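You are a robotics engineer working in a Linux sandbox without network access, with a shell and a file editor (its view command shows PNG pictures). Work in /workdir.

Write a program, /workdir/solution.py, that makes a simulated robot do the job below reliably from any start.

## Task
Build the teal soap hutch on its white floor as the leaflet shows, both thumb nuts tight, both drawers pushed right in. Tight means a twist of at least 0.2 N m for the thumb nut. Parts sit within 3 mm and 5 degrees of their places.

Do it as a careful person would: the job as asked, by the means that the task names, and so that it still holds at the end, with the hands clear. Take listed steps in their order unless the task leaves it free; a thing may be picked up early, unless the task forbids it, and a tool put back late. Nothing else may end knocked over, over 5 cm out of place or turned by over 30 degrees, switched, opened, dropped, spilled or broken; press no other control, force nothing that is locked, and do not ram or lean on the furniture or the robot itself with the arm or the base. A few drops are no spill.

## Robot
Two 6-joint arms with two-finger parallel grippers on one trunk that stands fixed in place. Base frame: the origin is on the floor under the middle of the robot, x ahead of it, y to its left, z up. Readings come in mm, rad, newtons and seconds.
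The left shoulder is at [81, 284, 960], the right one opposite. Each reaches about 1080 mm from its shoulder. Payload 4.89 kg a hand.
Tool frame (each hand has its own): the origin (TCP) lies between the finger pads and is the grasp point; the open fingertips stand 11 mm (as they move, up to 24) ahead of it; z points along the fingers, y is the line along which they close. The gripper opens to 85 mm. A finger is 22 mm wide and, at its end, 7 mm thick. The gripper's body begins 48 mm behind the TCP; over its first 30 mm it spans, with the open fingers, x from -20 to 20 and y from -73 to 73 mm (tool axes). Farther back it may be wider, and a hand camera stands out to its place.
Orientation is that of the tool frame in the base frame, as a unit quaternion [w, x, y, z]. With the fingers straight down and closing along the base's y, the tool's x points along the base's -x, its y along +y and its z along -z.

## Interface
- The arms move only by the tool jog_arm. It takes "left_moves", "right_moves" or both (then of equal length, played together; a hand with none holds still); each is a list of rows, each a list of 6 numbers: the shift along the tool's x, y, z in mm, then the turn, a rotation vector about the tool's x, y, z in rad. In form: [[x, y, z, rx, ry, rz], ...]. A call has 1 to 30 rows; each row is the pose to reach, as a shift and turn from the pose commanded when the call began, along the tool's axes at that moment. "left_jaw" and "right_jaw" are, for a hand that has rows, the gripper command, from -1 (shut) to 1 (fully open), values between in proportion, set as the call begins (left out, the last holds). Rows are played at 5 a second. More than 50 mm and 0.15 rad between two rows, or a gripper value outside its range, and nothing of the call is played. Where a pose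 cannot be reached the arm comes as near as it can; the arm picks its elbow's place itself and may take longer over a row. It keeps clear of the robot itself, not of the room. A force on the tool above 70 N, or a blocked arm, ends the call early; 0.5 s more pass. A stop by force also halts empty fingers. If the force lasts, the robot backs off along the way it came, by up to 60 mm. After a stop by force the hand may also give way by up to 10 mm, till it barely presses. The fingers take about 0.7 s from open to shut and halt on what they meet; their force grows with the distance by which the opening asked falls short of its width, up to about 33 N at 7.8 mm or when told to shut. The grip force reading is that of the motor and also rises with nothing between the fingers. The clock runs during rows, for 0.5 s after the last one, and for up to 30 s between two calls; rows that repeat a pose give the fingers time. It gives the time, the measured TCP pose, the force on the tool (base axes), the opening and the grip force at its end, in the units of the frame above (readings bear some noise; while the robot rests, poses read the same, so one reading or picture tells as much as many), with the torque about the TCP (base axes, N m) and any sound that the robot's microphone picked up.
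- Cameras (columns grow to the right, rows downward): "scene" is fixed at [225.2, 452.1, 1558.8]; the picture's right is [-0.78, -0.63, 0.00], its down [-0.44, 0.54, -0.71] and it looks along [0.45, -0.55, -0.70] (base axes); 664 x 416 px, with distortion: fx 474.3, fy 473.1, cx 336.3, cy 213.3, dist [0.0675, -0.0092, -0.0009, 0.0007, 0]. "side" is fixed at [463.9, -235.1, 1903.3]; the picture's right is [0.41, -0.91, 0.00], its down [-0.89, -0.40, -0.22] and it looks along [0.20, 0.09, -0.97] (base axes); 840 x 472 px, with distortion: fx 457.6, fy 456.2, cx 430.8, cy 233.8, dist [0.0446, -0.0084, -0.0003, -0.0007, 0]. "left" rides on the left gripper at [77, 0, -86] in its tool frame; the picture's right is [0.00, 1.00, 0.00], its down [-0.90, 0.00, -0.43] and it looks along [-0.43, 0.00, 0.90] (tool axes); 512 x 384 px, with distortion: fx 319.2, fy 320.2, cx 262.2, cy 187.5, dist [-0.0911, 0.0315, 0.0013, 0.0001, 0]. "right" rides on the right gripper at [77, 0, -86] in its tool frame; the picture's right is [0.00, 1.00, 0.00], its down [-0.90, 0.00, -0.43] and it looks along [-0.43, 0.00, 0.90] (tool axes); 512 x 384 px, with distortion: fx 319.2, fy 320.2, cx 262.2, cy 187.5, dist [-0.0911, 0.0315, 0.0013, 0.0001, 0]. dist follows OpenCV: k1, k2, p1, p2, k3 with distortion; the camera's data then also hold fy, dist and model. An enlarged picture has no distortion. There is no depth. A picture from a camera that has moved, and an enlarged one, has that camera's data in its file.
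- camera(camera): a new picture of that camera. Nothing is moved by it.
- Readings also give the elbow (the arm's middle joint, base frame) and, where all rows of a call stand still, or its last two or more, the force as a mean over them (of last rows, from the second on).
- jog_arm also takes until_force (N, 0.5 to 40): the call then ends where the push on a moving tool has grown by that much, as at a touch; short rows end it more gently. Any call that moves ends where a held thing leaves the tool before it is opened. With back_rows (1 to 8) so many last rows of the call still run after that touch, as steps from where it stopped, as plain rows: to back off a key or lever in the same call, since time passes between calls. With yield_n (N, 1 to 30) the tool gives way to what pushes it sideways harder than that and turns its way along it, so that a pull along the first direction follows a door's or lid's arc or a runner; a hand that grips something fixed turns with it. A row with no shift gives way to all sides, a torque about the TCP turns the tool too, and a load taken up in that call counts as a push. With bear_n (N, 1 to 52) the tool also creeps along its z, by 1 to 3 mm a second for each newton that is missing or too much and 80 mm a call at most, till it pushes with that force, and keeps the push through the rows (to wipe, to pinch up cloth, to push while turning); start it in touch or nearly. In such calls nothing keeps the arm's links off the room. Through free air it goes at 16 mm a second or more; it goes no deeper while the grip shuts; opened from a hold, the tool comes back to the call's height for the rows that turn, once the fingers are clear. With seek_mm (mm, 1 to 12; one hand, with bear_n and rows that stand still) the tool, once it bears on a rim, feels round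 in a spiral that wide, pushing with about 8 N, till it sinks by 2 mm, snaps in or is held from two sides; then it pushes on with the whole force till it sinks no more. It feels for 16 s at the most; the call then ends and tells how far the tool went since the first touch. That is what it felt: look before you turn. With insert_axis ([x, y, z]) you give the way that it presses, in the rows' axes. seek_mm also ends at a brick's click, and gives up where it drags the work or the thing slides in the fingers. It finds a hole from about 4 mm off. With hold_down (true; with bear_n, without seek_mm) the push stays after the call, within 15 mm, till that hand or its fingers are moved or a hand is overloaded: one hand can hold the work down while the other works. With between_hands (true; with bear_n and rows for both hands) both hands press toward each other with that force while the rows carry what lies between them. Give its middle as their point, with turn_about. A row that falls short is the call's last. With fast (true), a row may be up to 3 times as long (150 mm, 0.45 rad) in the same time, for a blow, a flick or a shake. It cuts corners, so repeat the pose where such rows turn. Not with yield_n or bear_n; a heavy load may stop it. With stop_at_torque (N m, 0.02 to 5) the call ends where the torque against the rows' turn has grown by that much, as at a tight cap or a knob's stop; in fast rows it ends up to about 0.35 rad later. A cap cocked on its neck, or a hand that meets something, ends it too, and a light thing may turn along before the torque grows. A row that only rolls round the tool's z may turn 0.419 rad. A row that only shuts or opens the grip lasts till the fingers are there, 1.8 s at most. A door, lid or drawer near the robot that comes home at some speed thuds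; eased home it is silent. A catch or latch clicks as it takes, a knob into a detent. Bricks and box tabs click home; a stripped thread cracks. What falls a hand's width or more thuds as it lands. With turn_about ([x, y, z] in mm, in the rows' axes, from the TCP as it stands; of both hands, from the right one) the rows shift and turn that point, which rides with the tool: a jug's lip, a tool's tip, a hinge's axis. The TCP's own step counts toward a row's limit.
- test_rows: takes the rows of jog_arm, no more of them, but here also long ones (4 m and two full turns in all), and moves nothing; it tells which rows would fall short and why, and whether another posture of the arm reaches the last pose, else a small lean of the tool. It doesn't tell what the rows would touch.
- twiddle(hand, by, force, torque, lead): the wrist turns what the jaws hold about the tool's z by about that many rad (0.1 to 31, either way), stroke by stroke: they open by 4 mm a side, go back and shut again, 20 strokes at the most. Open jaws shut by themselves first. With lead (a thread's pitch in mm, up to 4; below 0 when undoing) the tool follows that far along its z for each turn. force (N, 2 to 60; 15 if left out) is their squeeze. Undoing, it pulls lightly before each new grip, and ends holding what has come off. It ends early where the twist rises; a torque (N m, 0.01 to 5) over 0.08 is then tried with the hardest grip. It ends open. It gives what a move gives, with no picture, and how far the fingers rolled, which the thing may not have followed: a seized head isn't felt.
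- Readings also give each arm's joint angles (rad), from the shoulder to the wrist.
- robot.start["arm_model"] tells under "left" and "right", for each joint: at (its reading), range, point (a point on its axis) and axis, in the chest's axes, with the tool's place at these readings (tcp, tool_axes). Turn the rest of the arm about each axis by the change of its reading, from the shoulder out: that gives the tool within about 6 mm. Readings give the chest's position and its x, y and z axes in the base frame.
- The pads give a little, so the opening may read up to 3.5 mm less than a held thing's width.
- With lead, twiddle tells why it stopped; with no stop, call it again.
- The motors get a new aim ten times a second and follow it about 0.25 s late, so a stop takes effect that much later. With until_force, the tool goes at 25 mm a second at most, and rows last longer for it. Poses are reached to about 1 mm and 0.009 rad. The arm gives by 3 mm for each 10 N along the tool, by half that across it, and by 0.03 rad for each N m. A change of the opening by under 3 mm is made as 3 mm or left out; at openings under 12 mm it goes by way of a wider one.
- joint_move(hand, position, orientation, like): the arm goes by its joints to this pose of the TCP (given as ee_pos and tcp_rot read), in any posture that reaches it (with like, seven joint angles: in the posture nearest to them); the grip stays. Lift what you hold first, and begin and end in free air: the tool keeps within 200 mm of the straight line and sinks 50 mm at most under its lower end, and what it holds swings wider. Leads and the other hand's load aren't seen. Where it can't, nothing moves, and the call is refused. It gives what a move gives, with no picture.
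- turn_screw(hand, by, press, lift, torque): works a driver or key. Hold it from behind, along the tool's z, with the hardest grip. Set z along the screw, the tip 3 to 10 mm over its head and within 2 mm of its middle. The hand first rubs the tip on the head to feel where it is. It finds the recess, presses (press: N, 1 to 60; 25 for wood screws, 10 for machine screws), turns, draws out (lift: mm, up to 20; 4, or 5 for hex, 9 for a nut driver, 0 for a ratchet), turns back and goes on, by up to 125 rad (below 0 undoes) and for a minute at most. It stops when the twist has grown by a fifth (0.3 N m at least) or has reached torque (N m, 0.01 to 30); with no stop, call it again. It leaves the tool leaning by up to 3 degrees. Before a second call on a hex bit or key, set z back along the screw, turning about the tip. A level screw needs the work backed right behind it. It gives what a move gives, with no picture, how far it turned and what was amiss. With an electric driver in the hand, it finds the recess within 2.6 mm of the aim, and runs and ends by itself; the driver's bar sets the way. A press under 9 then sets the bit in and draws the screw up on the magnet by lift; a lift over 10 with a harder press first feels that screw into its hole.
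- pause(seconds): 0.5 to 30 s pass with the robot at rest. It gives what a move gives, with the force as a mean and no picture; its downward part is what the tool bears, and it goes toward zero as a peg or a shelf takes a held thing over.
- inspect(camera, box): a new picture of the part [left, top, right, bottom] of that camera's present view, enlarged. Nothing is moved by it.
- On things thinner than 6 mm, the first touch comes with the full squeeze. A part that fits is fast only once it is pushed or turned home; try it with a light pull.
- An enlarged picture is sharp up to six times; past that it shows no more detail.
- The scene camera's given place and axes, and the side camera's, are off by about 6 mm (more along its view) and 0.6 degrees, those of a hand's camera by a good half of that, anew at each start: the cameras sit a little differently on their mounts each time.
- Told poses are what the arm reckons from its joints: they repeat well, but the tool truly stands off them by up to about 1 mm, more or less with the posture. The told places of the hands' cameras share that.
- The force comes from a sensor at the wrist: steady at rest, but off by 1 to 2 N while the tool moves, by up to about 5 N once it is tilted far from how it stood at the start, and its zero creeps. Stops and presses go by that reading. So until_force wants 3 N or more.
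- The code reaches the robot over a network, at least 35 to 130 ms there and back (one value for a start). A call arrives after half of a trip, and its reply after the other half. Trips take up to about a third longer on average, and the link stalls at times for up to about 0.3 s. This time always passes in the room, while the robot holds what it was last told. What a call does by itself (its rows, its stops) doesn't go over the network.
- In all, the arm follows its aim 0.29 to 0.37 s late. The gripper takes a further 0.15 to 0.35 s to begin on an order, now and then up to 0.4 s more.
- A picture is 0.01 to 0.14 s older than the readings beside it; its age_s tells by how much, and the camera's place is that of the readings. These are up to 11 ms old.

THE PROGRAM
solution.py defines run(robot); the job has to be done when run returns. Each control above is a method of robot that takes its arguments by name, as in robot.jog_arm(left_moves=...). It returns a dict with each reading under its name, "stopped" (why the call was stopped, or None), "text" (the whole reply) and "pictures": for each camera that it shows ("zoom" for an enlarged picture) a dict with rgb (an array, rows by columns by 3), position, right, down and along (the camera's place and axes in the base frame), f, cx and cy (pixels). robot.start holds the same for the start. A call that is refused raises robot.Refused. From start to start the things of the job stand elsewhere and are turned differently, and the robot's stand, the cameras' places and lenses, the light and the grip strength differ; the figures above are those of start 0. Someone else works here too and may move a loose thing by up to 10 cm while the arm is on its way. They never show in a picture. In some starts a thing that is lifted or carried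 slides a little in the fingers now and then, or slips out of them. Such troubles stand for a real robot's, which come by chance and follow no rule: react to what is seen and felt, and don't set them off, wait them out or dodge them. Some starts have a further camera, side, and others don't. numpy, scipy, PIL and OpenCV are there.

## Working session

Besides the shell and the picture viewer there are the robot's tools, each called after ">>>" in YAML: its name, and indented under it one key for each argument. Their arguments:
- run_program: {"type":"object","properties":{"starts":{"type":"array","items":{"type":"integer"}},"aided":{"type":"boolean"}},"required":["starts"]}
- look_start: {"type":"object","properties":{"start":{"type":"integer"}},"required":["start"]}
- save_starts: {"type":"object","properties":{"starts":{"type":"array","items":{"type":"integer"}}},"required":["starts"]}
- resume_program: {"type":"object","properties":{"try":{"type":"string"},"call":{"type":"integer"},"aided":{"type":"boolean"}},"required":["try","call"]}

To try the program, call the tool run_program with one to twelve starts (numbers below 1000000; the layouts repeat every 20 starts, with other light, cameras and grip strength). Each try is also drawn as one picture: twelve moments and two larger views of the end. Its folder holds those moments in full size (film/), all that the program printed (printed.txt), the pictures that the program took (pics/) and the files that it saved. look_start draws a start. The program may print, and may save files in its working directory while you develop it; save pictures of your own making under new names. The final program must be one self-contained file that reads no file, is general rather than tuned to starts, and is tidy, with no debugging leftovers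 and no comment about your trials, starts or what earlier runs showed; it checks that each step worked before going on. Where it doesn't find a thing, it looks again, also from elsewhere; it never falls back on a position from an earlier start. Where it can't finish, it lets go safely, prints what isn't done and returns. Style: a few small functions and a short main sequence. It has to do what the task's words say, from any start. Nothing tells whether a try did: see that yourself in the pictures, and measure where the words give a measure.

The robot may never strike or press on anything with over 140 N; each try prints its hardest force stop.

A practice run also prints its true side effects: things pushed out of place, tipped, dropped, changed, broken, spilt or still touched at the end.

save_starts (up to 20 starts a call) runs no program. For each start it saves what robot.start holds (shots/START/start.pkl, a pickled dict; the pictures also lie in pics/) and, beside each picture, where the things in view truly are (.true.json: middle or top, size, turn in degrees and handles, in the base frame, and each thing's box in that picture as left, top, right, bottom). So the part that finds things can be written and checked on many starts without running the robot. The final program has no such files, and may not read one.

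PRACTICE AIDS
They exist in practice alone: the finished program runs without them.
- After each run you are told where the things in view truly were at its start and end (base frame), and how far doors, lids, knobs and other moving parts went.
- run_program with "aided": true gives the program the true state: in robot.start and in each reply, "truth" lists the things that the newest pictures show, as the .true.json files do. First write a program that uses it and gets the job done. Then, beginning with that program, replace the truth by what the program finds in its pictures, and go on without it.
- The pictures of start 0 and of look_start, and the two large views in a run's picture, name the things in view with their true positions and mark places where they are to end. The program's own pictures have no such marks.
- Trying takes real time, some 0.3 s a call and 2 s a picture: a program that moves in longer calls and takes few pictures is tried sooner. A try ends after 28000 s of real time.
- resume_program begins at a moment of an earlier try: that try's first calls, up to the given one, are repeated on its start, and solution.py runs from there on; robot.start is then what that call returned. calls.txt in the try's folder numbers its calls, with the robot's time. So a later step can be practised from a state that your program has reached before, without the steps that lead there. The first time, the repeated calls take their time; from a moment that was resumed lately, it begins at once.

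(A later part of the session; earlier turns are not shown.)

```bash
cd /workdir; ls -la . src tmp
```

```text
.:
total 40
drwxr-xr-x  8 agent agent 4096 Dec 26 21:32 .
drwxr-xr-x 22 root  root  4096 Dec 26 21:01 ..
drwxr-xr-x  2 agent agent 4096 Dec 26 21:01 pics
drwxr-xr-x 16 agent agent 4096 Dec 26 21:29 runs
drwxr-xr-x 22 agent agent 4096 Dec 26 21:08 shots
-rw-r--r--  1 agent agent 2926 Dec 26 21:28 solution.py
drwxr-xr-x  2 agent agent 4096 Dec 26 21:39 src
drwxr-xr-x  3 agent agent 4096 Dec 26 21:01 start0
drwxr-xr-x  2 agent agent 4096 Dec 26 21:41 tmp

src:
total 32
drwxr-xr-x 2 agent agent  4096 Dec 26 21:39 .
drwxr-xr-x 8 agent agent  4096 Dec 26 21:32 ..
-rw-r--r-- 1 agent agent  2651 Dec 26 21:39 a2_parts.py
-rw-r--r-- 1 agent agent  3300 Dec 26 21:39 a_geom.py
-rw-r--r-- 1 agent agent  3147 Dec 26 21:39 b2_search.py
-rw-r--r-- 1 agent agent 10232 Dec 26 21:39 b_see.py

tmp:
total 13252
drwxr-xr-x 2 agent agent    4096 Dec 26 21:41 .
drwxr-xr-x 8 agent agent    4096 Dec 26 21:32 ..
-rw-r--r-- 1 agent agent    1803 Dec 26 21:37 D.json
-rw-r--r-- 1 agent agent     944 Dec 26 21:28 a.py
-rw-r--r-- 1 agent agent    1485 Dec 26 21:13 base.py
-rw-r--r-- 1 agent agent     993 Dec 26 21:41 cal.py
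-rw-r--r-- 1 agent agent    1082 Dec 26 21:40 col.py
-rw-r--r-- 1 agent agent    3259 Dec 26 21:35 dimfit.py
-rw-r--r-- 1 agent agent    4718 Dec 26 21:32 dims.py
-rw-r--r-- 1 agent agent     732 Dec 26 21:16 geo.py
-rw-r--r-- 1 agent agent 1669467 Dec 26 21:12 l1.png
-rw-r--r-- 1 agent agent  851717 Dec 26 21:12 l2.png
-rw-r--r-- 1 agent agent     910 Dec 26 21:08 lay.py
-rw-r--r-- 1 agent agent   30860 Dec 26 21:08 lay.txt
-rw-r--r-- 1 agent agent  810023 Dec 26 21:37 m1.png
-rw-r--r-- 1 agent agent 1510450 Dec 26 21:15 m2.png
-rw-r--r-- 1 agent agent     497 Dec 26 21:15 mont.py
-rw-r--r-- 1 agent agent    6002 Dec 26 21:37 poses0.pkl
-rw-r--r-- 1 agent agent 2631498 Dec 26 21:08 scenes0.png
-rw-r--r-- 1 agent agent 2600902 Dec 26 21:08 scenes12.png
-rw-r--r-- 1 agent agent  895243 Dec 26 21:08 scenes18.png
-rw-r--r-- 1 agent agent 2491249 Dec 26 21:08 scenes6.png
-rw-r--r-- 1 agent agent    1684 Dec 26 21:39 st.py
```

```bash
cd /workdir; cat src/a_geom.py src/a2_parts.py
```

```text
"""Builds the soap hutch in the leaflet's order, guided by the two hand cameras.

Lengths are in mm and poses are 4 x 4 matrices in the base frame. A part's own axes are those
that it has in the finished hutch: x to the back, y to the left, z up.
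"""
import copy
import itertools

import cv2
import numpy as np
from scipy.spatial.transform import Rotation

X, Y, Z = np.eye(3)
HANDS = ("left", "right")


class Trouble(Exception):
    """A step that did not work."""


# ---------------------------------------------------------------- poses

def shift(x=0.0, y=0.0, z=0.0):
    pose = np.eye(4)
    pose[:3, 3] = x, y, z
    return pose


def twist(step):
    """The pose that shifts by step[:3] and turns by the rotation vector step[3:]."""
    pose = shift(*step[:3])
    pose[:3, :3] = Rotation.from_rotvec(step[3:]).as_matrix()
    return pose


def turn(axis, degrees):
    return twist(np.r_[0, 0, 0, axis * np.radians(degrees)])


def inv(pose):
    return np.linalg.inv(pose)


def step_between(a, b):
    """The shift and turn that lead from pose a to pose b, along the axes of a."""
    way = inv(a) @ b
    return np.r_[way[:3, 3], Rotation.from_matrix(way[:3, :3]).as_rotvec()]


def placed(pose, points):
    return np.asarray(points) @ pose[:3, :3].T + pose[:3, 3]


def unit(v):
    return v / np.maximum(np.linalg.norm(v, axis=-1, keepdims=True), 1e-9)


# ---------------------------------------------------------------- shapes

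def prism(colour, outline, axis, low, high):
    """The faces and edges of an outline that is drawn out along the axis 0, 1 or 2."""
    ring = np.array(outline, float)
    if cv2.contourArea(ring.astype(np.float32), True) < 0:
        ring = ring[::-1]
    run = unit(np.roll(ring, -1, 0) - ring)
    out = np.insert(np.c_[run[:, 1], -run[:, 0]], axis, 0, 1)
    a, b = (np.insert(ring, axis, level, 1) for level in sorted((low, high)))
    up = np.eye(3)[axis]
    faces, edges = [(a, -up, colour, False), (b, up, colour, False)], []
    for i in range(len(ring)):
        j = (i + 1) % len(ring)
        rounded = max(out[i] @ out[i - 1], out[i] @ out[j]) > 0.8
        faces.append((np.array([a[i], a[j], b[j], b[i]]), out[i], colour, rounded))
        edges += [(a[i], a[j], out[i], -up), (b[i], b[j], out[i], up), (a[i], b[i], out[i - 1], out[i])]
    return faces, edges


def box(colour, xs, ys, zs):
    return prism(colour, [(xs[0], ys[0]), (xs[1], ys[0]), (xs[1], ys[1]), (xs[0], ys[1])], 2, *zs)


def arc(centre, radius, start, end, count):
    angles = np.radians(np.linspace(start, end, count))
    return list(np.c_[np.cos(angles), np.sin(angles)] * radius + centre)


def peg(colour, centre, width, axis, low, high):
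    return prism(colour, arc(centre, width / 2, 0, 342, 20), axis, low, high)


def both(size):
    return -size / 2, size / 2


class Thing:
    """A rigid thing made of prisms, with its pose as last measured."""

    def __init__(self, name, solids, pose=None):
        self.name, self.pose = name, pose
        self.faces = [face for faces, _ in solids for face in faces]
        self.edges = np.array([edge for _, edges in solids for edge in edges])

    def at(self, pose):
        """The same thing, thought of as lying elsewhere."""
        other = copy.copy(self)
        other.pose = pose
        return other

def floor_shape():
    return [box("white", (-84.9, 85), both(300), (0, 18)), box("teal", (-85, -84.9), both(300), (0, 17.9)),
            box("wood", (-75, 65), both(8), (18, 29.5)),
            *(peg("dark", hole, 8.8, 2, 18, 18.05) for hole in HOLES)]


def cheek_shape(inward):
    profile = [(-85, 0), (85, 0), (85, 165), *arc((22, 145), 20, 90, 180, 6), *arc((-33, 135), 35, 0, -90, 8),
               (-54, 100), (-54, 86.7), (-66, 86.7), (-66, 100), *arc((-73, 88), 12, 90, 180, 5)]
    return [prism("teal", profile, 1, *both(15)), peg("steel", (35, 0), 5.7, 2, 165, 190),
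            box("wood", (-74, 66), (7.5 * inward, 15.5 * inward), (52, 60)),
            box("wood", (70.5, 77.2), (1.5 * inward, 7.52 * inward), (1, 165.02))]


def shelf_shape():
    return [prism("white", [(-77, 0), (77, 0), (77, 8.6), (-68, 8.6), (-68, 19.4), (-77, 19.4)], 1, *both(253)),
            box("white", (-40, 77), both(9), (8.6, 41.4))]


def rod_shape():
    return [peg("steel", (0, 0), 9.5, 1, *both(289)), *(peg("steel", (0, 0), 15, 1, s * 144.5, s * 154) for s in (-1, 1))]


def roof_shape():
    return [box("teal", both(75), both(300), (0, 15)), box("teal", (28.5, 37.5), both(220), (15, 43)),
            *(peg("dark", (-12.5, y), 7.5, 2, 15, 15.05) for y in (-135, 135))]


def drawer_shape():
    walls = [(-68, -60.5), (77, -60.5), (77, 60.5), (-68, 60.5), (-68, 54.5), (71, 54.5), (71, -54.5), (-68, -54.5)]
    return [box("teal", (-77, -68), both(121), (0, 49.3)), prism("white", walls, 2, 0, 45),
            box("white", (-68, 71), both(109), (0, 4)),
            peg("white", (0, 27), 9, 0, -88.5, -77), peg("white", (0, 27), 17, 0, -94, -88.5)]


def nut_shape():
    return [peg("brass", (0, 0), 27, 2, 4, 15.5)]


def fingertip(opening):
    """How far the fingertips stand ahead of the TCP."""
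    return np.sqrt(57 ** 2 - (opening / 2 - 5) ** 2) - 32.6


def hand_shape(opening):
    gap, tip = opening / 2, fingertip(opening)
    finger = [(gap, tip), (gap + 7.5, tip), (gap + 7.5, tip - 8), (gap + 14, tip - 8), (gap + 14, tip - 42), (gap, tip - 42)]
    links = [(gap, tip - 40), (gap + 14, tip - 36), (gap + 32, tip - 42), (62 + 0.12 * opening, -62 - 0.3 * opening),
             (45, -100), (0, -100), (0, -47), (min(gap, 12), -47)]
    return [*(prism("dark", np.array(part) * [side, 1], 0, *both(width))
              for part, width in ((finger, 22), (links, 36)) for side in (-1, 1)),
            box("dark", (58, 95), both(28), (-116, -80)), box("dark", (-54, -30), both(28), (-116, -80)),
            prism("dark", arc((0, 0), 39, 0, 315, 8), 2, -200, -100)]


HOLES = [(x, y) for y in (-135, 135) for x in (40, -55)]
```

```bash
cd /workdir; cat src/b_see.py src/b2_search.py
```

```text
# ---------------------------------------------------------------- fitting shapes to pictures

LAB = {"bench": (42, 10, 16), "white": (72, 1, 4), "teal": (55, -30, -3), "wood": (50, 14, 30),
       "pale": (62, 10, 28), "brass": (55, 3, 48), "steel": (42, 0, 2), "dark": (12, 2, 3)}
BEVEL = 0.6  # the radius to which the parts' edges are rounded


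class Picture:
    """An undistorted picture; its pose has the columns right, down, along and position."""

    def __init__(self, data, hand, mount):
        self.hand, self.f, self.centre = hand, data["f"], np.array([data["cx"], data["cy"]])
        self.pose = shift(*data["position"])
        axes = np.array([data["right"], data["down"], data["along"]]).T
        self.pose[:3, :3] = Rotation.from_matrix(axes).as_matrix()
        self.pose = self.pose @ mount
        rgb = cv2.GaussianBlur(data["rgb"].astype(np.float32) / 255, (0, 0), 0.7)
        self.lab = cv2.cvtColor(rgb, cv2.COLOR_RGB2Lab)
        self.size = np.array(self.lab.shape[1::-1])
        self.hands = []

    def project(self, points):
        """Pixels and depths of points of the base frame."""
        local = placed(inv(self.pose), points)
        return local[..., :2] / np.maximum(local[..., 2:], 1) * self.f + self.centre, local[..., 2]


def render(picture, things):
    """The nearness (one over depth), look and colour that each pixel ought to have."""
    near = np.zeros(picture.size[::-1], np.float32)
    index = np.zeros(near.shape, np.int32)
    looks, colours = [hash(("bench", 0, 0, 2))], [LAB["bench"]]
    for thing in things + picture.hands:
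        view = inv(picture.pose) @ thing.pose
        for corners, normal, colour, rounded in thing.faces:
            local, facing = placed(view, corners), view[:3, :3] @ normal
            if facing @ local[0] >= 0 or local[:, 2].min() < 8:
                continue
            pixels = local[:, :2] / local[:, 2:] * picture.f + picture.centre
            low = np.maximum(pixels.min(0).astype(int), 0)
            high = np.minimum(pixels.max(0).astype(int) + 2, picture.size)
            if (high <= low).any():
                continue
            inside = np.zeros((high - low)[::-1], np.uint8)
            cv2.fillPoly(inside, [np.round((pixels - low) * 16).astype(np.int32)], 1, shift=4)
            u, v = ((np.arange(low[k], high[k]) - picture.centre[k]) / picture.f for k in (0, 1))
            nearness = (facing[0] * u + facing[1] * v[:, None] + facing[2]) / (facing @ local[0])
            nearness = nearness.clip(1 / local[:, 2].max(), 1 / local[:, 2].min())
            window = np.s_[low[1]:high[1], low[0]:high[0]]
            front = (inside > 0) & (nearness > near[window])
            near[window][front], index[window][front] = nearness[front], len(looks)
            way = () if rounded else np.round(2 * thing.pose[:3, :3] @ normal).astype(int).tolist()
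            looks.append(hash((colour, *way)))
            colours.append(LAB[colour])
    return cv2.erode(near, np.ones((3, 3))), np.array(looks)[index], np.array(colours, np.float32)[index]


def outline(picture, thing, rendering):
    """Points on the edges of a thing that the picture ought to show.

    Gives the points, their pixels, the direction across the edge, the colour step to expect
    in that direction, and whether the edge stands apart from others.
    """
    a, b = placed(thing.pose, thing.edges[:, 0]), placed(thing.pose, thing.edges[:, 1])
    normals = thing.edges[:, 2:] @ thing.pose[:3, :3].T
    front = np.einsum("eki,ei->ek", normals, picture.pose[:3, 3] - a) > 0
    sharp = (normals[:, 0] * normals[:, 1]).sum(1) < 0.8
    corner = normals.sum(1)
    rim = unit(np.cross(b - a, a - picture.pose[:3, 3]))
    rim = np.where(front.all(1)[:, None], unit(corner), rim * np.sign((rim * corner).sum(1))[:, None])
    a, b = (end + BEVEL * sharp[:, None] * (rim - corner) for end in (a, b))
    (from_pixel, from_depth), (to_pixel, to_depth) = picture.project(a), picture.project(b)
    shown = ((front.sum(1) == 1) | (front.all(1) & sharp)) & (np.minimum(from_depth, to_depth) > 20)
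    counts = np.ceil(np.linalg.norm(to_pixel - from_pixel, axis=1) / 4).clip(1, 300).astype(int) * shown
    edge = np.repeat(np.arange(len(a)), counts)
    along = (np.arange(len(edge)) - (np.cumsum(counts) - counts)[edge] + 0.5) / counts[edge]
    points = a[edge] + along[:, None] * (b - a)[edge]
    pixels, depth = picture.project(points)
    across = unit(to_pixel - from_pixel)[edge, ::-1] * [1, -1]
    near, look, colour = rendering

    def beside(image, offset):
        u, v = np.round(pixels + offset * across).clip(0, picture.size - 1).astype(int).T
        return image[v, u]

    keep = ((pixels > 5) & (pixels < picture.size - 6)).all(1) & (beside(near, 0) * (depth - 2) < 1)
    keep &= beside(look, -1.6) != beside(look, 1.6)
    apart = (beside(look, -4) == beside(look, -1.6)) & (beside(look, 4) == beside(look, 1.6))
    step = beside(colour, 1.6) - beside(colour, -1.6)
    return points[keep], pixels[keep], across[keep], step[keep], apart[keep]


def contrast(picture, pixels, across, step, reach):
    """How strong an edge of the expected sense is at each pixel from -reach to reach across."""
    line = pixels[:, None] + np.arange(-reach - 1, reach + 2)[:, None] * across[:, None]
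    aside = 1.2 * across[:, None, ::-1] * [1, -1]
    lab = sum(cv2.remap(picture.lab, (line + k * aside).astype(np.float32), None, cv2.INTER_LINEAR,
                        borderMode=cv2.BORDER_REPLICATE) for k in (-1, 0, 1)) / 3
    slope = (lab[:, 2:] - lab[:, :-2]) / 2
    sense = np.einsum("npi,ni->np", unit(slope), unit(step * [0.5, 1, 1]))
    return np.linalg.norm(slope, axis=2) * np.where(step.any(1)[:, None], (1 + 2 * sense).clip(0, 1), 1)


def leverage(picture, points, across, pose):
    """How far each point moves across its edge, in pixels, for a small step of pose."""
    local = placed(inv(picture.pose), points)
    inward = -(across * local[:, :2]).sum(1) / local[:, 2]
    pull = np.c_[across, inward] * picture.f / local[:, 2:] @ picture.pose[:3, :3].T @ pose[:3, :3]
    return np.c_[pull, np.cross(placed(inv(pose), points), pull)]


def best_step(strength, rows, spread):
    """The step, within about its spread, that lays the most points on edges."""
    strength = cv2.GaussianBlur((strength / (strength + 3)).astype(np.float32), (7, 1), 1.2)
    strength[:, [0, -1]] = strength.mean()
    reach, random = strength.shape[1] // 2, np.random.default_rng(0)
    best, every = np.zeros((1, 6)), max(1, len(rows) // 500)
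    for scale in (1.0, 0.4, 0.2, 0.1):
        steps = np.r_[best, best[random.integers(len(best), size=2500)] + random.normal(size=(2500, 6)) * spread * scale]
        at = np.round(steps @ rows[::every].T + reach).astype(int).clip(0, 2 * reach)
        score = strength[::every][np.arange(at.shape[1]), at].mean(1) - 0.003 * ((steps / spread) ** 2).sum(1)
        best = steps[np.argsort(-score)[:20]]
    return best[0]


def nearest_peaks(strength, expected, width):
    """For each point the offset of the edge near the expected one, and how much it counts."""
    before, here, after = strength[:, :-2], strength[:, 1:-1], strength[:, 2:]
    offset = np.arange(here.shape[1]) - here.shape[1] // 2
    offset = offset + (0.5 * (before - after) / np.minimum(before + after - 2 * here, -1e-6)).clip(-1, 1)
    peak = (here >= before) & (here > after)
    weight = peak * here ** 2 / (here ** 2 + 2) * np.exp(-0.5 * ((offset - expected[:, None]) / width) ** 2)
    pick = np.arange(len(weight)), weight.argmax(1)
    return offset[pick], weight[pick]


def fit(pictures, scene, spreads, anchors=(), wobble=(1e-3, 1e-6), mount=(1e-3, 1e-6)):
    """Moves things, each by about its spread at most, till their edges lie on those in the pictures.

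    Anchors are things that stay. Each picture may be off by wobble (mm, rad), and all of them
    together by mount. Gives the share of its edges that each thing was found to have, and the
    correction of the mount.
    """
    things, movers = [*spreads, *anchors], [*spreads, *pictures]
    spread = np.concatenate([*spreads.values(), *[np.repeat(wobble, 3)] * len(pictures), np.repeat(mount, 3)])
    moved = np.zeros(len(spread))
    for reach, widths in ((30, (3, 2, 1.5)), (8, (2.5, 1.5, 1, 1)), (4, (1.2, 1, 0.8, 0.8))):
        rows, strength, trust, owner = [np.zeros((0, len(spread)))], [np.zeros((0, 2 * reach + 1))], [], []
        for picture in pictures:
            rendering = render(picture, things + [t for t in scene if t not in things])
            for k, thing in enumerate(things):
                points, pixels, across, step, apart = outline(picture, thing, rendering)
                if len(points):
                    row = np.zeros((len(points), len(movers) + 1, 6))
                    row[:, -1] = row[:, movers.index(picture)] = -leverage(picture, points, across, picture.pose)
                    if thing in spreads:
                        row[:, k] = leverage(picture, points, across, thing.pose)
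                    rows.append(row.reshape(len(points), -1))
                    strength.append(contrast(picture, pixels, across, step, reach))
                    trust += list(np.where(apart, 0.3, 0.04))
                    owner += [k] * len(points)
        rows, strength, owner = np.vstack(rows), np.vstack(strength), np.array(owner)
        step = np.zeros(len(spread))
        for k, thing in enumerate(spreads if reach > 10 else ()):
            block = np.s_[6 * k:6 * k + 6]
            if (owner == k).any():
                step[block] = best_step(strength[owner == k], rows[owner == k, block], spread[block])
        for width in widths:
            offset, weight = nearest_peaks(strength, rows @ step, width)
            weighted = rows.T * (weight * trust)
            step = np.linalg.solve(weighted @ rows + np.diag(spread ** -2.0), weighted @ offset - moved / spread ** 2)
        moved += step
        for k, mover in enumerate(movers):
            mover.pose = mover.pose @ twist(step[6 * k:6 * k + 6] + step[-6:] * (mover in pictures))
    found = {thing: (weight[owner == k] > 0.2).sum() / ((owner == k).sum() + 5) for k, thing in enumerate(things)}
    return found, twist(moved[-6:])

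# ---------------------------------------------------------------- searching the bench

CELL = 4.0
AREA_LOW, AREA_CELLS = np.array([440.0, -1020.0]), np.array([200, 430])


class Survey:
    """The colour slopes that several pictures agree on, in level planes over the bench."""

    def __init__(self, pictures):
        self.pictures, self.planes = pictures, {}
        self.sources = [np.dstack([cv2.GaussianBlur(p.lab, (0, 0), p.f / 330) * np.float32([0.5, 1, 1]),
                                   render(p, [])[0] == 0]).astype(np.float32) for p in pictures]

    def plane(self, height):
        level = round(height / 5)
        if level not in self.planes:
            xs, ys = np.meshgrid(*(AREA_LOW[k] + CELL * np.arange(AREA_CELLS[k]) for k in (0, 1)), indexing="ij")
            total, count = 0, 0
            for picture, source in zip(self.pictures, self.sources):
                pixels, _ = picture.project(np.dstack([xs, ys, np.full_like(xs, 5 * level)]))
                flat = cv2.remap(source, pixels.astype(np.float32), None, cv2.INTER_LINEAR)
                seen = cv2.erode(flat[..., 3], np.ones((5, 5))) > 0.99
                slope = np.dstack(np.gradient(flat[..., :3], axis=(0, 1))).transpose(2, 0, 1)
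                total, count = total + seen * slope / (np.linalg.norm(slope, axis=0) + 3), count + seen
            self.planes[level] = np.float32(total / (count + 0.3))
        return self.planes[level]

    def match(self, thing, pose):
        """For every cell of the bench, how well the thing would fit there, lying as in pose."""
        eye = shift(-300, 0, pose[2, 3] + 470) @ turn(Y, 147) @ turn(Z, -90)
        model = Picture(dict(f=400, cx=160, cy=160, rgb=np.zeros((320, 320, 3)), position=eye[:3, 3],
                             right=eye[:3, 0], down=eye[:3, 1], along=eye[:3, 2]), None, np.eye(4))
        ghost = thing.at(pose)
        points, _, across, step, _ = outline(model, ghost, render(model, [ghost]))
        way = unit(leverage(model, points, across, np.eye(4))[:, :2])
        weights = np.float32(way[:, :, None] * unit(step * [0.5, 1, 1])[:, None]).reshape(-1, 6)
        chosen = np.flatnonzero(step.any(1))
        chosen, inner = chosen[::len(chosen) // 90 + 1], AREA_CELLS - 90
        score = np.zeros(inner, np.float32)
        for k in chosen:
            i, j = np.round(points[k, :2] / CELL).astype(int).clip(-45, 45) + 45
            score += np.einsum("c,cij->ij", weights[k], self.plane(points[k, 2])[:, i:i + inner[0], j:j + inner[1]])
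        return score / max(len(chosen), 1)

    def guesses(self, thing, lies, count):
        """The likeliest poses of a thing, out of all places and the given ways to lie."""
        scores, found = np.array([self.match(thing, lie) for lie in lies]), []
        for _ in range(count):
            k, i, j = np.unravel_index(scores.argmax(), scores.shape)
            found.append(shift(*(AREA_LOW + CELL * (np.array([i, j]) + 45))) @ lies[k])
            alike = [np.linalg.norm(step_between(lies[k], lie)[3:]) < 0.6 for lie in lies]
            scores[alike, max(i - 5, 0):i + 6, max(j - 5, 0):j + 7] = -1
        return found
```

```bash
cd /workdir; cat tmp/st.py tmp/cal.py tmp/base.py tmp/geo.py tmp/mont.py; cat solution.py; sed -n 1,40p tmp/lay.txt | cut -c1-200
```

```text
import sys,pickle,time
for f in 'a_geom a2_parts b_see b2_search'.split(): exec(open(f'/workdir/src/{f}.py').read())
np.set_printoptions(precision=1,suppress=True,linewidth=160)
def tool(r,h):
    q=r[h+'_tcp_rot']; T=shift(*r[h+'_ee_pos']); T[:3,:3]=Rotation.from_quat([*q[1:],q[0]]).as_matrix(); return T
def pic(x):
    p=Picture(x,x['hand'],np.eye(4)); p.hands=[Thing('hand',hand_shape(min(85,x['read'][h+'_opening'])),tool(x['read'],h)) for h in HANDS]; return p
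if __name__=='__main__':
  for s in map(int,sys.argv[1:]):
    sh,T,f=pickle.load(open(f'/workdir/runs/008_start{s}/shots.pkl','rb'))
    ps=[pic(x) for x in sh[:4]]; sv=Survey(ps); print('start',s,f)
    rack=[box("wood",both(30),both(160),(0,17.5))]+[peg('pale',(0,y),8,2,5,40) for y in (-54,-18,18,54)]
    scene=[]
    for n,shape,z,span,st in [('floor',floor_shape(),0,360,5),('roof',roof_shape(),0,360,4),('drawer',drawer_shape(),0,360,6),('drawer',drawer_shape(),0,360,6),('shelf',shelf_shape(),0,360,5),('panel',[box('white',both(6),both(265),(0,162.5))],5,180,5),('lc',cheek_shape(-1),5,360,6),('rc',cheek_shape(1),5,360,6),('rod',rod_shape(),29,180,3),('rack',rack,0,180,5),('nut',nut_shape(),0,1,1)]:
        t=Thing(n,shape); t0=time.time()
        g=sv.guesses(t,[shift(0,0,740+z)@turn(Z,a) for a in range(0,span,st)],4); t1=time.time(); out=[]
        for P in g:
            c=t.at(P); fo,_=fit(ps,[],{c:np.array([4,4,.5,.002,.002,.04])},wobble=(1.5,.004))
            ps=[pic(x) for x in sh[:4]]
            out.append(f"{c.pose[0,3]:.0f},{c.pose[1,3]:.0f},{np.degrees(np.arctan2(c.pose[1,0],c.pose[0,0])):.0f}:{fo[c]:.2f}")
        print(f'  {n} {t1-t0:.1f}s {time.time()-t1:.1f}s',' | '.join(out))
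from st import *
import dims
np.set_printoptions(precision=2)
for s in (0,2,5,7,11,12,16,18):
    sh,T,f=pickle.load(open(f'/workdir/runs/008_start{s}/shots.pkl','rb'))
    shp=dict(floor=floor_shape(),roof=roof_shape(),drawer=drawer_shape(),shelf=shelf_shape()); shp['left cheek']=cheek_shape(-1); shp['right cheek']=cheek_shape(1)
    for h in HANDS:
      o=f'{s} {h[0]}'
      for mode in (0,1):
        th=[Thing(t.name,shp[t.name],t.pose) if t.name in shp else t for t in dims.things_of(T,f)]
        S=[x for x in sh if x['hand']==h]; S=S[:5] if mode==0 else S[:7]
        ps=[pic(x) for x in S]; use=[t for t in th if t.name in shp]
        _,m=fit(ps,th,{},use,wobble=(.3,.0007),mount=(3,.006))
        fo,m2=fit(ps,th,{t:np.array([2,2,2,.001,.001,.01]) for t in use},wobble=(.3,.0007),mount=(3,.006))
        o+=f' | mount {step_between(np.eye(4),m@m2)*[1,1,1,57.3,57.3,57.3]} floor {(step_between(shift(f[0],f[1],740),th[0].pose)*[1,1,1,57.3,57.3,57.3])[[0,1,2,5]]}'
      print(o)
import numpy as np, cv2
from scipy.spatial.transform import Rotation as Rot

def pose(r, h):
    q = r[h + "_tcp_rot"]
    return np.array(r[h + "_ee_pos"], float), Rot.from_quat([q[1], q[2], q[3], q[0]]).as_matrix()

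def down(yaw=0.0, pitch=0.0):
    return Rot.from_euler("z", yaw, degrees=True).as_matrix() @ Rot.from_euler("y", -pitch, degrees=True).as_matrix() @ np.diag([-1.0, 1, -1])

class Bot:
    def __init__(s, robot):
        s.robot = robot; s.r = robot.start
    def go(s, h, p, R, **kw):
        p0, R0 = pose(s.r, h)
        d = R0.T @ (np.array(p, float) - p0); w = Rot.from_matrix(R0.T @ R).as_rotvec()
        n = max(1, int(np.ceil(max(np.linalg.norm(d) / 45, np.linalg.norm(w) / 0.14))))
        rows = [list(np.r_[d, w] * (i + 1) / n) for i in range(n)]
        rows += rows[-1:]
        s.r = s.robot.jog_arm(**{h + "_moves": rows}, **kw)
        print(h, np.round(p,1), s.r[h+"_ee_pos"], s.r["stopped"])
    def view(s, h, target, dist, yaw, pitch, zooms=()):
        R = down(yaw, pitch - 25.5)
        cam = np.array(target, float) - dist * (R @ [-0.431, 0, 0.902])
        p = cam - R @ [77, 0, -86]
        p0, R0 = pose(s.r, h)
        if np.linalg.norm((p - p0)[:2]) > 30:
            z = max(1020, p[2], p0[2])
            s.go(h, [p0[0], p0[1], z], R0); s.go(h, [p[0], p[1], z], R)
        s.go(h, p, R)
        s.robot.camera(camera=h)
        for z in zooms: s.robot.inspect(camera=h, box=[int(v) for v in (256-256/z,188-192/z,256+256/z,188+192/z)])
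import json,numpy as np,cv2
np.set_printoptions(precision=1,suppress=True)
def load(run,name):
    d=json.load(open(f'/workdir/runs/{run}/pics/{name}.json')); d={k:(np.array(v) if isinstance(v,list) else v) for k,v in d.items()}
    d['rgb']=cv2.imread(f'/workdir/runs/{run}/pics/{name}.png')[:,:,::-1].copy(); return d
def ray(d,x,y):
    x%=512;y%=384
    u,v=511-x,383-y
    r=d['along']+d['right']*(u-d['cx'])/d['f']+d['down']*(v-d['cy'])/d['f']
    return d['position'],r/np.linalg.norm(r)
def on(d,x,y,ax,val):
    c,r=ray(d,x,y); return c+r*(val-c[ax])/r[ax]
def tri(*obs):
    A=np.zeros((3,3));b=np.zeros(3)
    for d,x,y in obs:
        c,r=ray(d,x,y);P=np.eye(3)-np.outer(r,r);A+=P;b+=P@c
    return np.linalg.solve(A,b)
import sys,cv2,numpy as np
# mont.py out cols [r] files...
out,cols=sys.argv[1],int(sys.argv[2]); fs=sys.argv[3:]
rot=False
if fs[0]=='r': rot=True; fs=fs[1:]
a=[]
for f in fs:
    im=cv2.imread(f)
    if im.shape[:2]!=(384,512): im=cv2.resize(im,(512,384))
    if rot: im=im[::-1,::-1].copy()
    cv2.putText(im,f.split('/')[-1][:-4],(4,14),0,0.45,(0,255,255),1); a.append(im)
while len(a)%cols: a.append(a[0]*0)
cv2.imwrite(out,np.vstack([np.hstack(a[i:i+cols]) for i in range(0,len(a),cols)]))
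import numpy as np, cv2
from scipy.spatial.transform import Rotation as Rot

def pose(r, h):
    q = r[h + "_tcp_rot"]
    return np.array(r[h + "_ee_pos"], float), Rot.from_quat([q[1], q[2], q[3], q[0]]).as_matrix()

def down(yaw=0.0, pitch=0.0):
    return Rot.from_euler("z", yaw, degrees=True).as_matrix() @ Rot.from_euler("y", -pitch, degrees=True).as_matrix() @ np.diag([-1.0, 1, -1])

class Bot:
    def __init__(s, robot):
        s.robot = robot; s.r = robot.start
    def go(s, h, p, R, **kw):
        p0, R0 = pose(s.r, h)
        d = R0.T @ (np.array(p, float) - p0); w = Rot.from_matrix(R0.T @ R).as_rotvec()
        n = max(1, int(np.ceil(max(np.linalg.norm(d) / 45, np.linalg.norm(w) / 0.14))))
        rows = [list(np.r_[d, w] * (i + 1) / n) for i in range(n)]
        rows += rows[-1:]
        s.r = s.robot.jog_arm(**{h + "_moves": rows}, **kw)

    def view(s, h, target, dist, yaw, pitch, zooms=()):
        R = down(yaw, pitch - 25.5)
        cam = np.array(target, float) - dist * (R @ [-0.431, 0, 0.902])
        p = cam - R @ [77, 0, -86]
        p0, R0 = pose(s.r, h)
        if np.linalg.norm((p - p0)[:2]) > 30:
            z = max(1020, p[2], p0[2])
            s.go(h, [p0[0], p0[1], z], R0); s.go(h, [p[0], p[1], z], R)
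        s.go(h, p, R)
        s.robot.camera(camera=h)
        for z in zooms: s.robot.inspect(camera=h, box=[int(v) for v in (256-256/z,188-192/z,256+256/z,188+192/z)])
def run(robot):
    import json
    b = Bot(robot)
    T={}
    def note(r):
        for t in r.get("truth",[]): T[(t["name"],tuple(t["centre"]))]=t
    note(robot.start)
    def snap(h,z=1.0):
        r=robot.inspect(camera=h, box=[int(v) for v in (256-256/z,188-188/z,256+256/z,188+196/z)]); note(r)
        r=dict(r["pictures"]["zoom"]); r["hand"]=h; r["read"]={k:v for k,v in b.r.items() if k not in("pictures","truth","text","arm_model")}; shots.append(r)
    shots=[]
    b.go("right",[613,-560,1162],down(0,12)); b.go("left",[613,30,1162],down(0,12)); snap("right"); snap("left")
    b.go("left",[613,330,1162],down(0,12)); b.go("right",[613,-260,1162],down(0,12)); snap("right"); snap("left")
    f=[np.array(k[1]) for k in T if k[0]=="back panel"][0]+[15,-415,0]; f[2]=758
    def view(h,t,d,yaw,pitch,z=1.0):
        R = down(yaw, pitch - 25.5)
        cam = np.array(t, float) - d * (R @ [-0.431, 0, 0.902])
        b.go(h,cam - R @ [77, 0, -86],R); snap(h,z)
    for yaw,pitch,d in ((0,30,380),(70,40,380),(-60,40,380)): view("right",f,d,yaw,pitch,1.3)
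    for k in sorted(T):
        if k[0] in("divided shelf","token drawer","hutch roof"): view("right",k[1],330,0,35,1.3)
    b.go("right",[613,-560,1162],down(0,12))
    for yaw,pitch,d in ((0,50,450),(-70,50,450),(30,55,450)): view("left",f+[0,0,10],d,yaw,pitch,1.5)
    view("left",f+[-200,355,10],330,0,35,2)
    view("left",f+[-30,320,80],400,-30,45,1.2)
    import pickle; pickle.dump((shots,list(T.values()),f),open("shots.pkl","wb"))
== 0 ['scene', 'right', 'left', 'side'] [709.1, 384.3, 1000.8] [560.8, -268.5, 1080.8] [-0.1, -0.1, 960.1] [1.0, -0.0004, 0.0]
    back panel [835.0, 285.0, 826.0] [265.0, 6.0, 163.0] 0.0 0 {'foot_top_z': [745.0, 908.0]}
    divided shelf [920.0, -451.0, 761.0] [253.0, 154.0, 42.0] -101.0 0 {'foot_top_z': [740.0, 782.0]}
    gallery rod [845.0, 85.0, 769.0] [309.0, 16.0, 16.0] 0.0 0 {'foot_top_z': [761.0, 777.0]}
    hutch dowel [650.0, 171.0, 762.0] [8.0, 8.0, 35.0] -90.0 0 {'foot_top_z': [745.0, 780.0]}
    hutch dowel [650.0, 207.0, 762.0] [8.0, 8.0, 35.0] -90.0 0 {'foot_top_z': [745.0, 780.0]}
    hutch dowel [650.0, 243.0, 762.0] [8.0, 8.0, 35.0] -90.0 0 {'foot_top_z': [745.0, 780.0]}
    hutch dowel [650.0, 279.0, 762.0] [8.0, 8.0, 35.0] -90.0 0 {'foot_top_z': [745.0, 780.0]}
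    hutch roof [669.0, -140.0, 761.0] [300.0, 75.0, 43.0] -91.0 0 {'foot_top_z': [740.0, 783.0]}
    left cheek [830.0, 216.0, 840.0] [23.0, 170.0, 191.0] -90.0 0 {'foot_top_z': [745.0, 936.0]}
    right cheek [830.0, 154.0, 840.0] [23.0, 170.0, 191.0] -90.0 0 {'foot_top_z': [745.0, 936.0]}
    thumb nut [684.0, 69.0, 748.0] [27.0, 27.0, 17.0] -171.0 0 {'foot_top_z': [740.0, 757.0]}
    thumb nut [703.0, 151.0, 748.0] [27.0, 27.0, 17.0] 168.0 0 {'foot_top_z': [740.0, 757.0]}
    token drawer [712.0, -386.0, 765.0] [121.0, 171.0, 50.0] -87.0 0 {'foot_top_z': [740.0, 790.0]}
    token drawer [730.0, -624.0, 765.0] [121.0, 171.0, 50.0] -2.0 0 {'foot_top_z': [740.0, 790.0]}
== 1 ['scene', 'right', 'left', 'side'] [600.2, 220.1, 1053.0] [548.0, -290.6, 1030.1] [-0.1, 0.0, 960.2] [1.0, 0.0, 0.0]
    back panel [835.0, 285.0, 826.0] [265.0, 6.0, 163.0] 0.0 0 {'foot_top_z': [745.0, 908.0]}
    divided shelf [910.0, -439.0, 761.0] [253.0, 154.0, 42.0] -95.0 0 {'foot_top_z': [740.0, 782.0]}
    gallery rod [845.0, 85.0, 769.0] [309.0, 16.0, 16.0] 0.0 0 {'foot_top_z': [761.0, 777.0]}
    hutch dowel [650.0, 171.0, 762.0] [8.0, 8.0, 35.0] -90.0 0 {'foot_top_z': [745.0, 780.0]}
    hutch dowel [650.0, 207.0, 762.0] [8.0, 8.0, 35.0] -90.0 0 {'foot_top_z': [745.0, 780.0]}
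    hutch dowel [650.0, 243.0, 762.0] [8.0, 8.0, 35.0] -90.0 0 {'foot_top_z': [745.0, 780.0]}
    hutch dowel [650.0, 279.0, 762.0] [8.0, 8.0, 35.0] -90.0 0 {'foot_top_z': [745.0, 780.0]}
    hutch floor [850.0, -130.0, 755.0] [300.0, 170.0, 30.0] -90.0 0 {'foot_top_z': [740.0, 770.0]}
    hutch roof [670.0, -142.0, 761.0] [300.0, 75.0, 43.0] -89.0 0 {'foot_top_z': [740.0, 783.0]}
    left cheek [830.0, 216.0, 840.0] [23.0, 170.0, 191.0] -90.0 0 {'foot_top_z': [745.0, 936.0]}
    right cheek [830.0, 154.0, 840.0] [23.0, 170.0, 191.0] -90.0 0 {'foot_top_z': [745.0, 936.0]}
    thumb nut [640.0, 78.0, 748.0] [27.0, 27.0, 17.0] -66.0 0 {'foot_top_z': [740.0, 757.0]}
    thumb nut [696.0, 147.0, 748.0] [27.0, 27.0, 17.0] 134.0 0 {'foot_top_z': [740.0, 757.0]}
    token drawer [701.0, -631.0, 765.0] [121.0, 171.0, 50.0] -151.0 0 {'foot_top_z': [740.0, 790.0]}
    token drawer [702.0, -388.0, 765.0] [121.0, 171.0, 50.0] -91.0 0 {'foot_top_z': [740.0, 790.0]}
== 2 ['scene', 'right', 'left', 'side'] [497.0, 259.5, 1087.6] [664.9, -202.7, 994.4] [0.0, 0.1, 959.9] [1.0, -0.0004, 0.0]
    back panel [835.0, 335.0, 826.0] [265.0, 6.0, 163.0] 0.0 0 {'foot_top_z': [745.0, 908.0]}
    divided shelf [908.0, -386.0, 761.0] [253.0, 154.0, 42.0] 94.0 0 {'foot_top_z': [740.0, 782.0]}
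    gallery rod [845.0, 135.0, 769.0] [309.0, 16.0, 16.0] 0.0 0 {'foot_top_z': [761.0, 777.0]}
    hutch dowel [650.0, 221.0, 762.0] [8.0, 8.0, 35.0] -90.0 0 {'foot_top_z': [745.0, 780.0]}
    hutch dowel [650.0, 257.0, 762.0] [8.0, 8.0, 35.0] -90.0 0 {'foot_top_z': [745.0, 780.0]}
    hutch dowel [650.0, 293.0, 762.0] [8.0, 8.0, 35.0] -90.0 0 {'foot_top_z': [745.0, 780.0]}
    hutch dowel [650.0, 329.0, 762.0] [8.0, 8.0, 35.0] -90.0 0 {'foot_top_z': [745.0, 780.0]}
    hutch floor [850.0, -80.0, 755.0] [300.0, 170.0, 30.0] -90.0 0 {'foot_top_z': [740.0, 770.0]}
```

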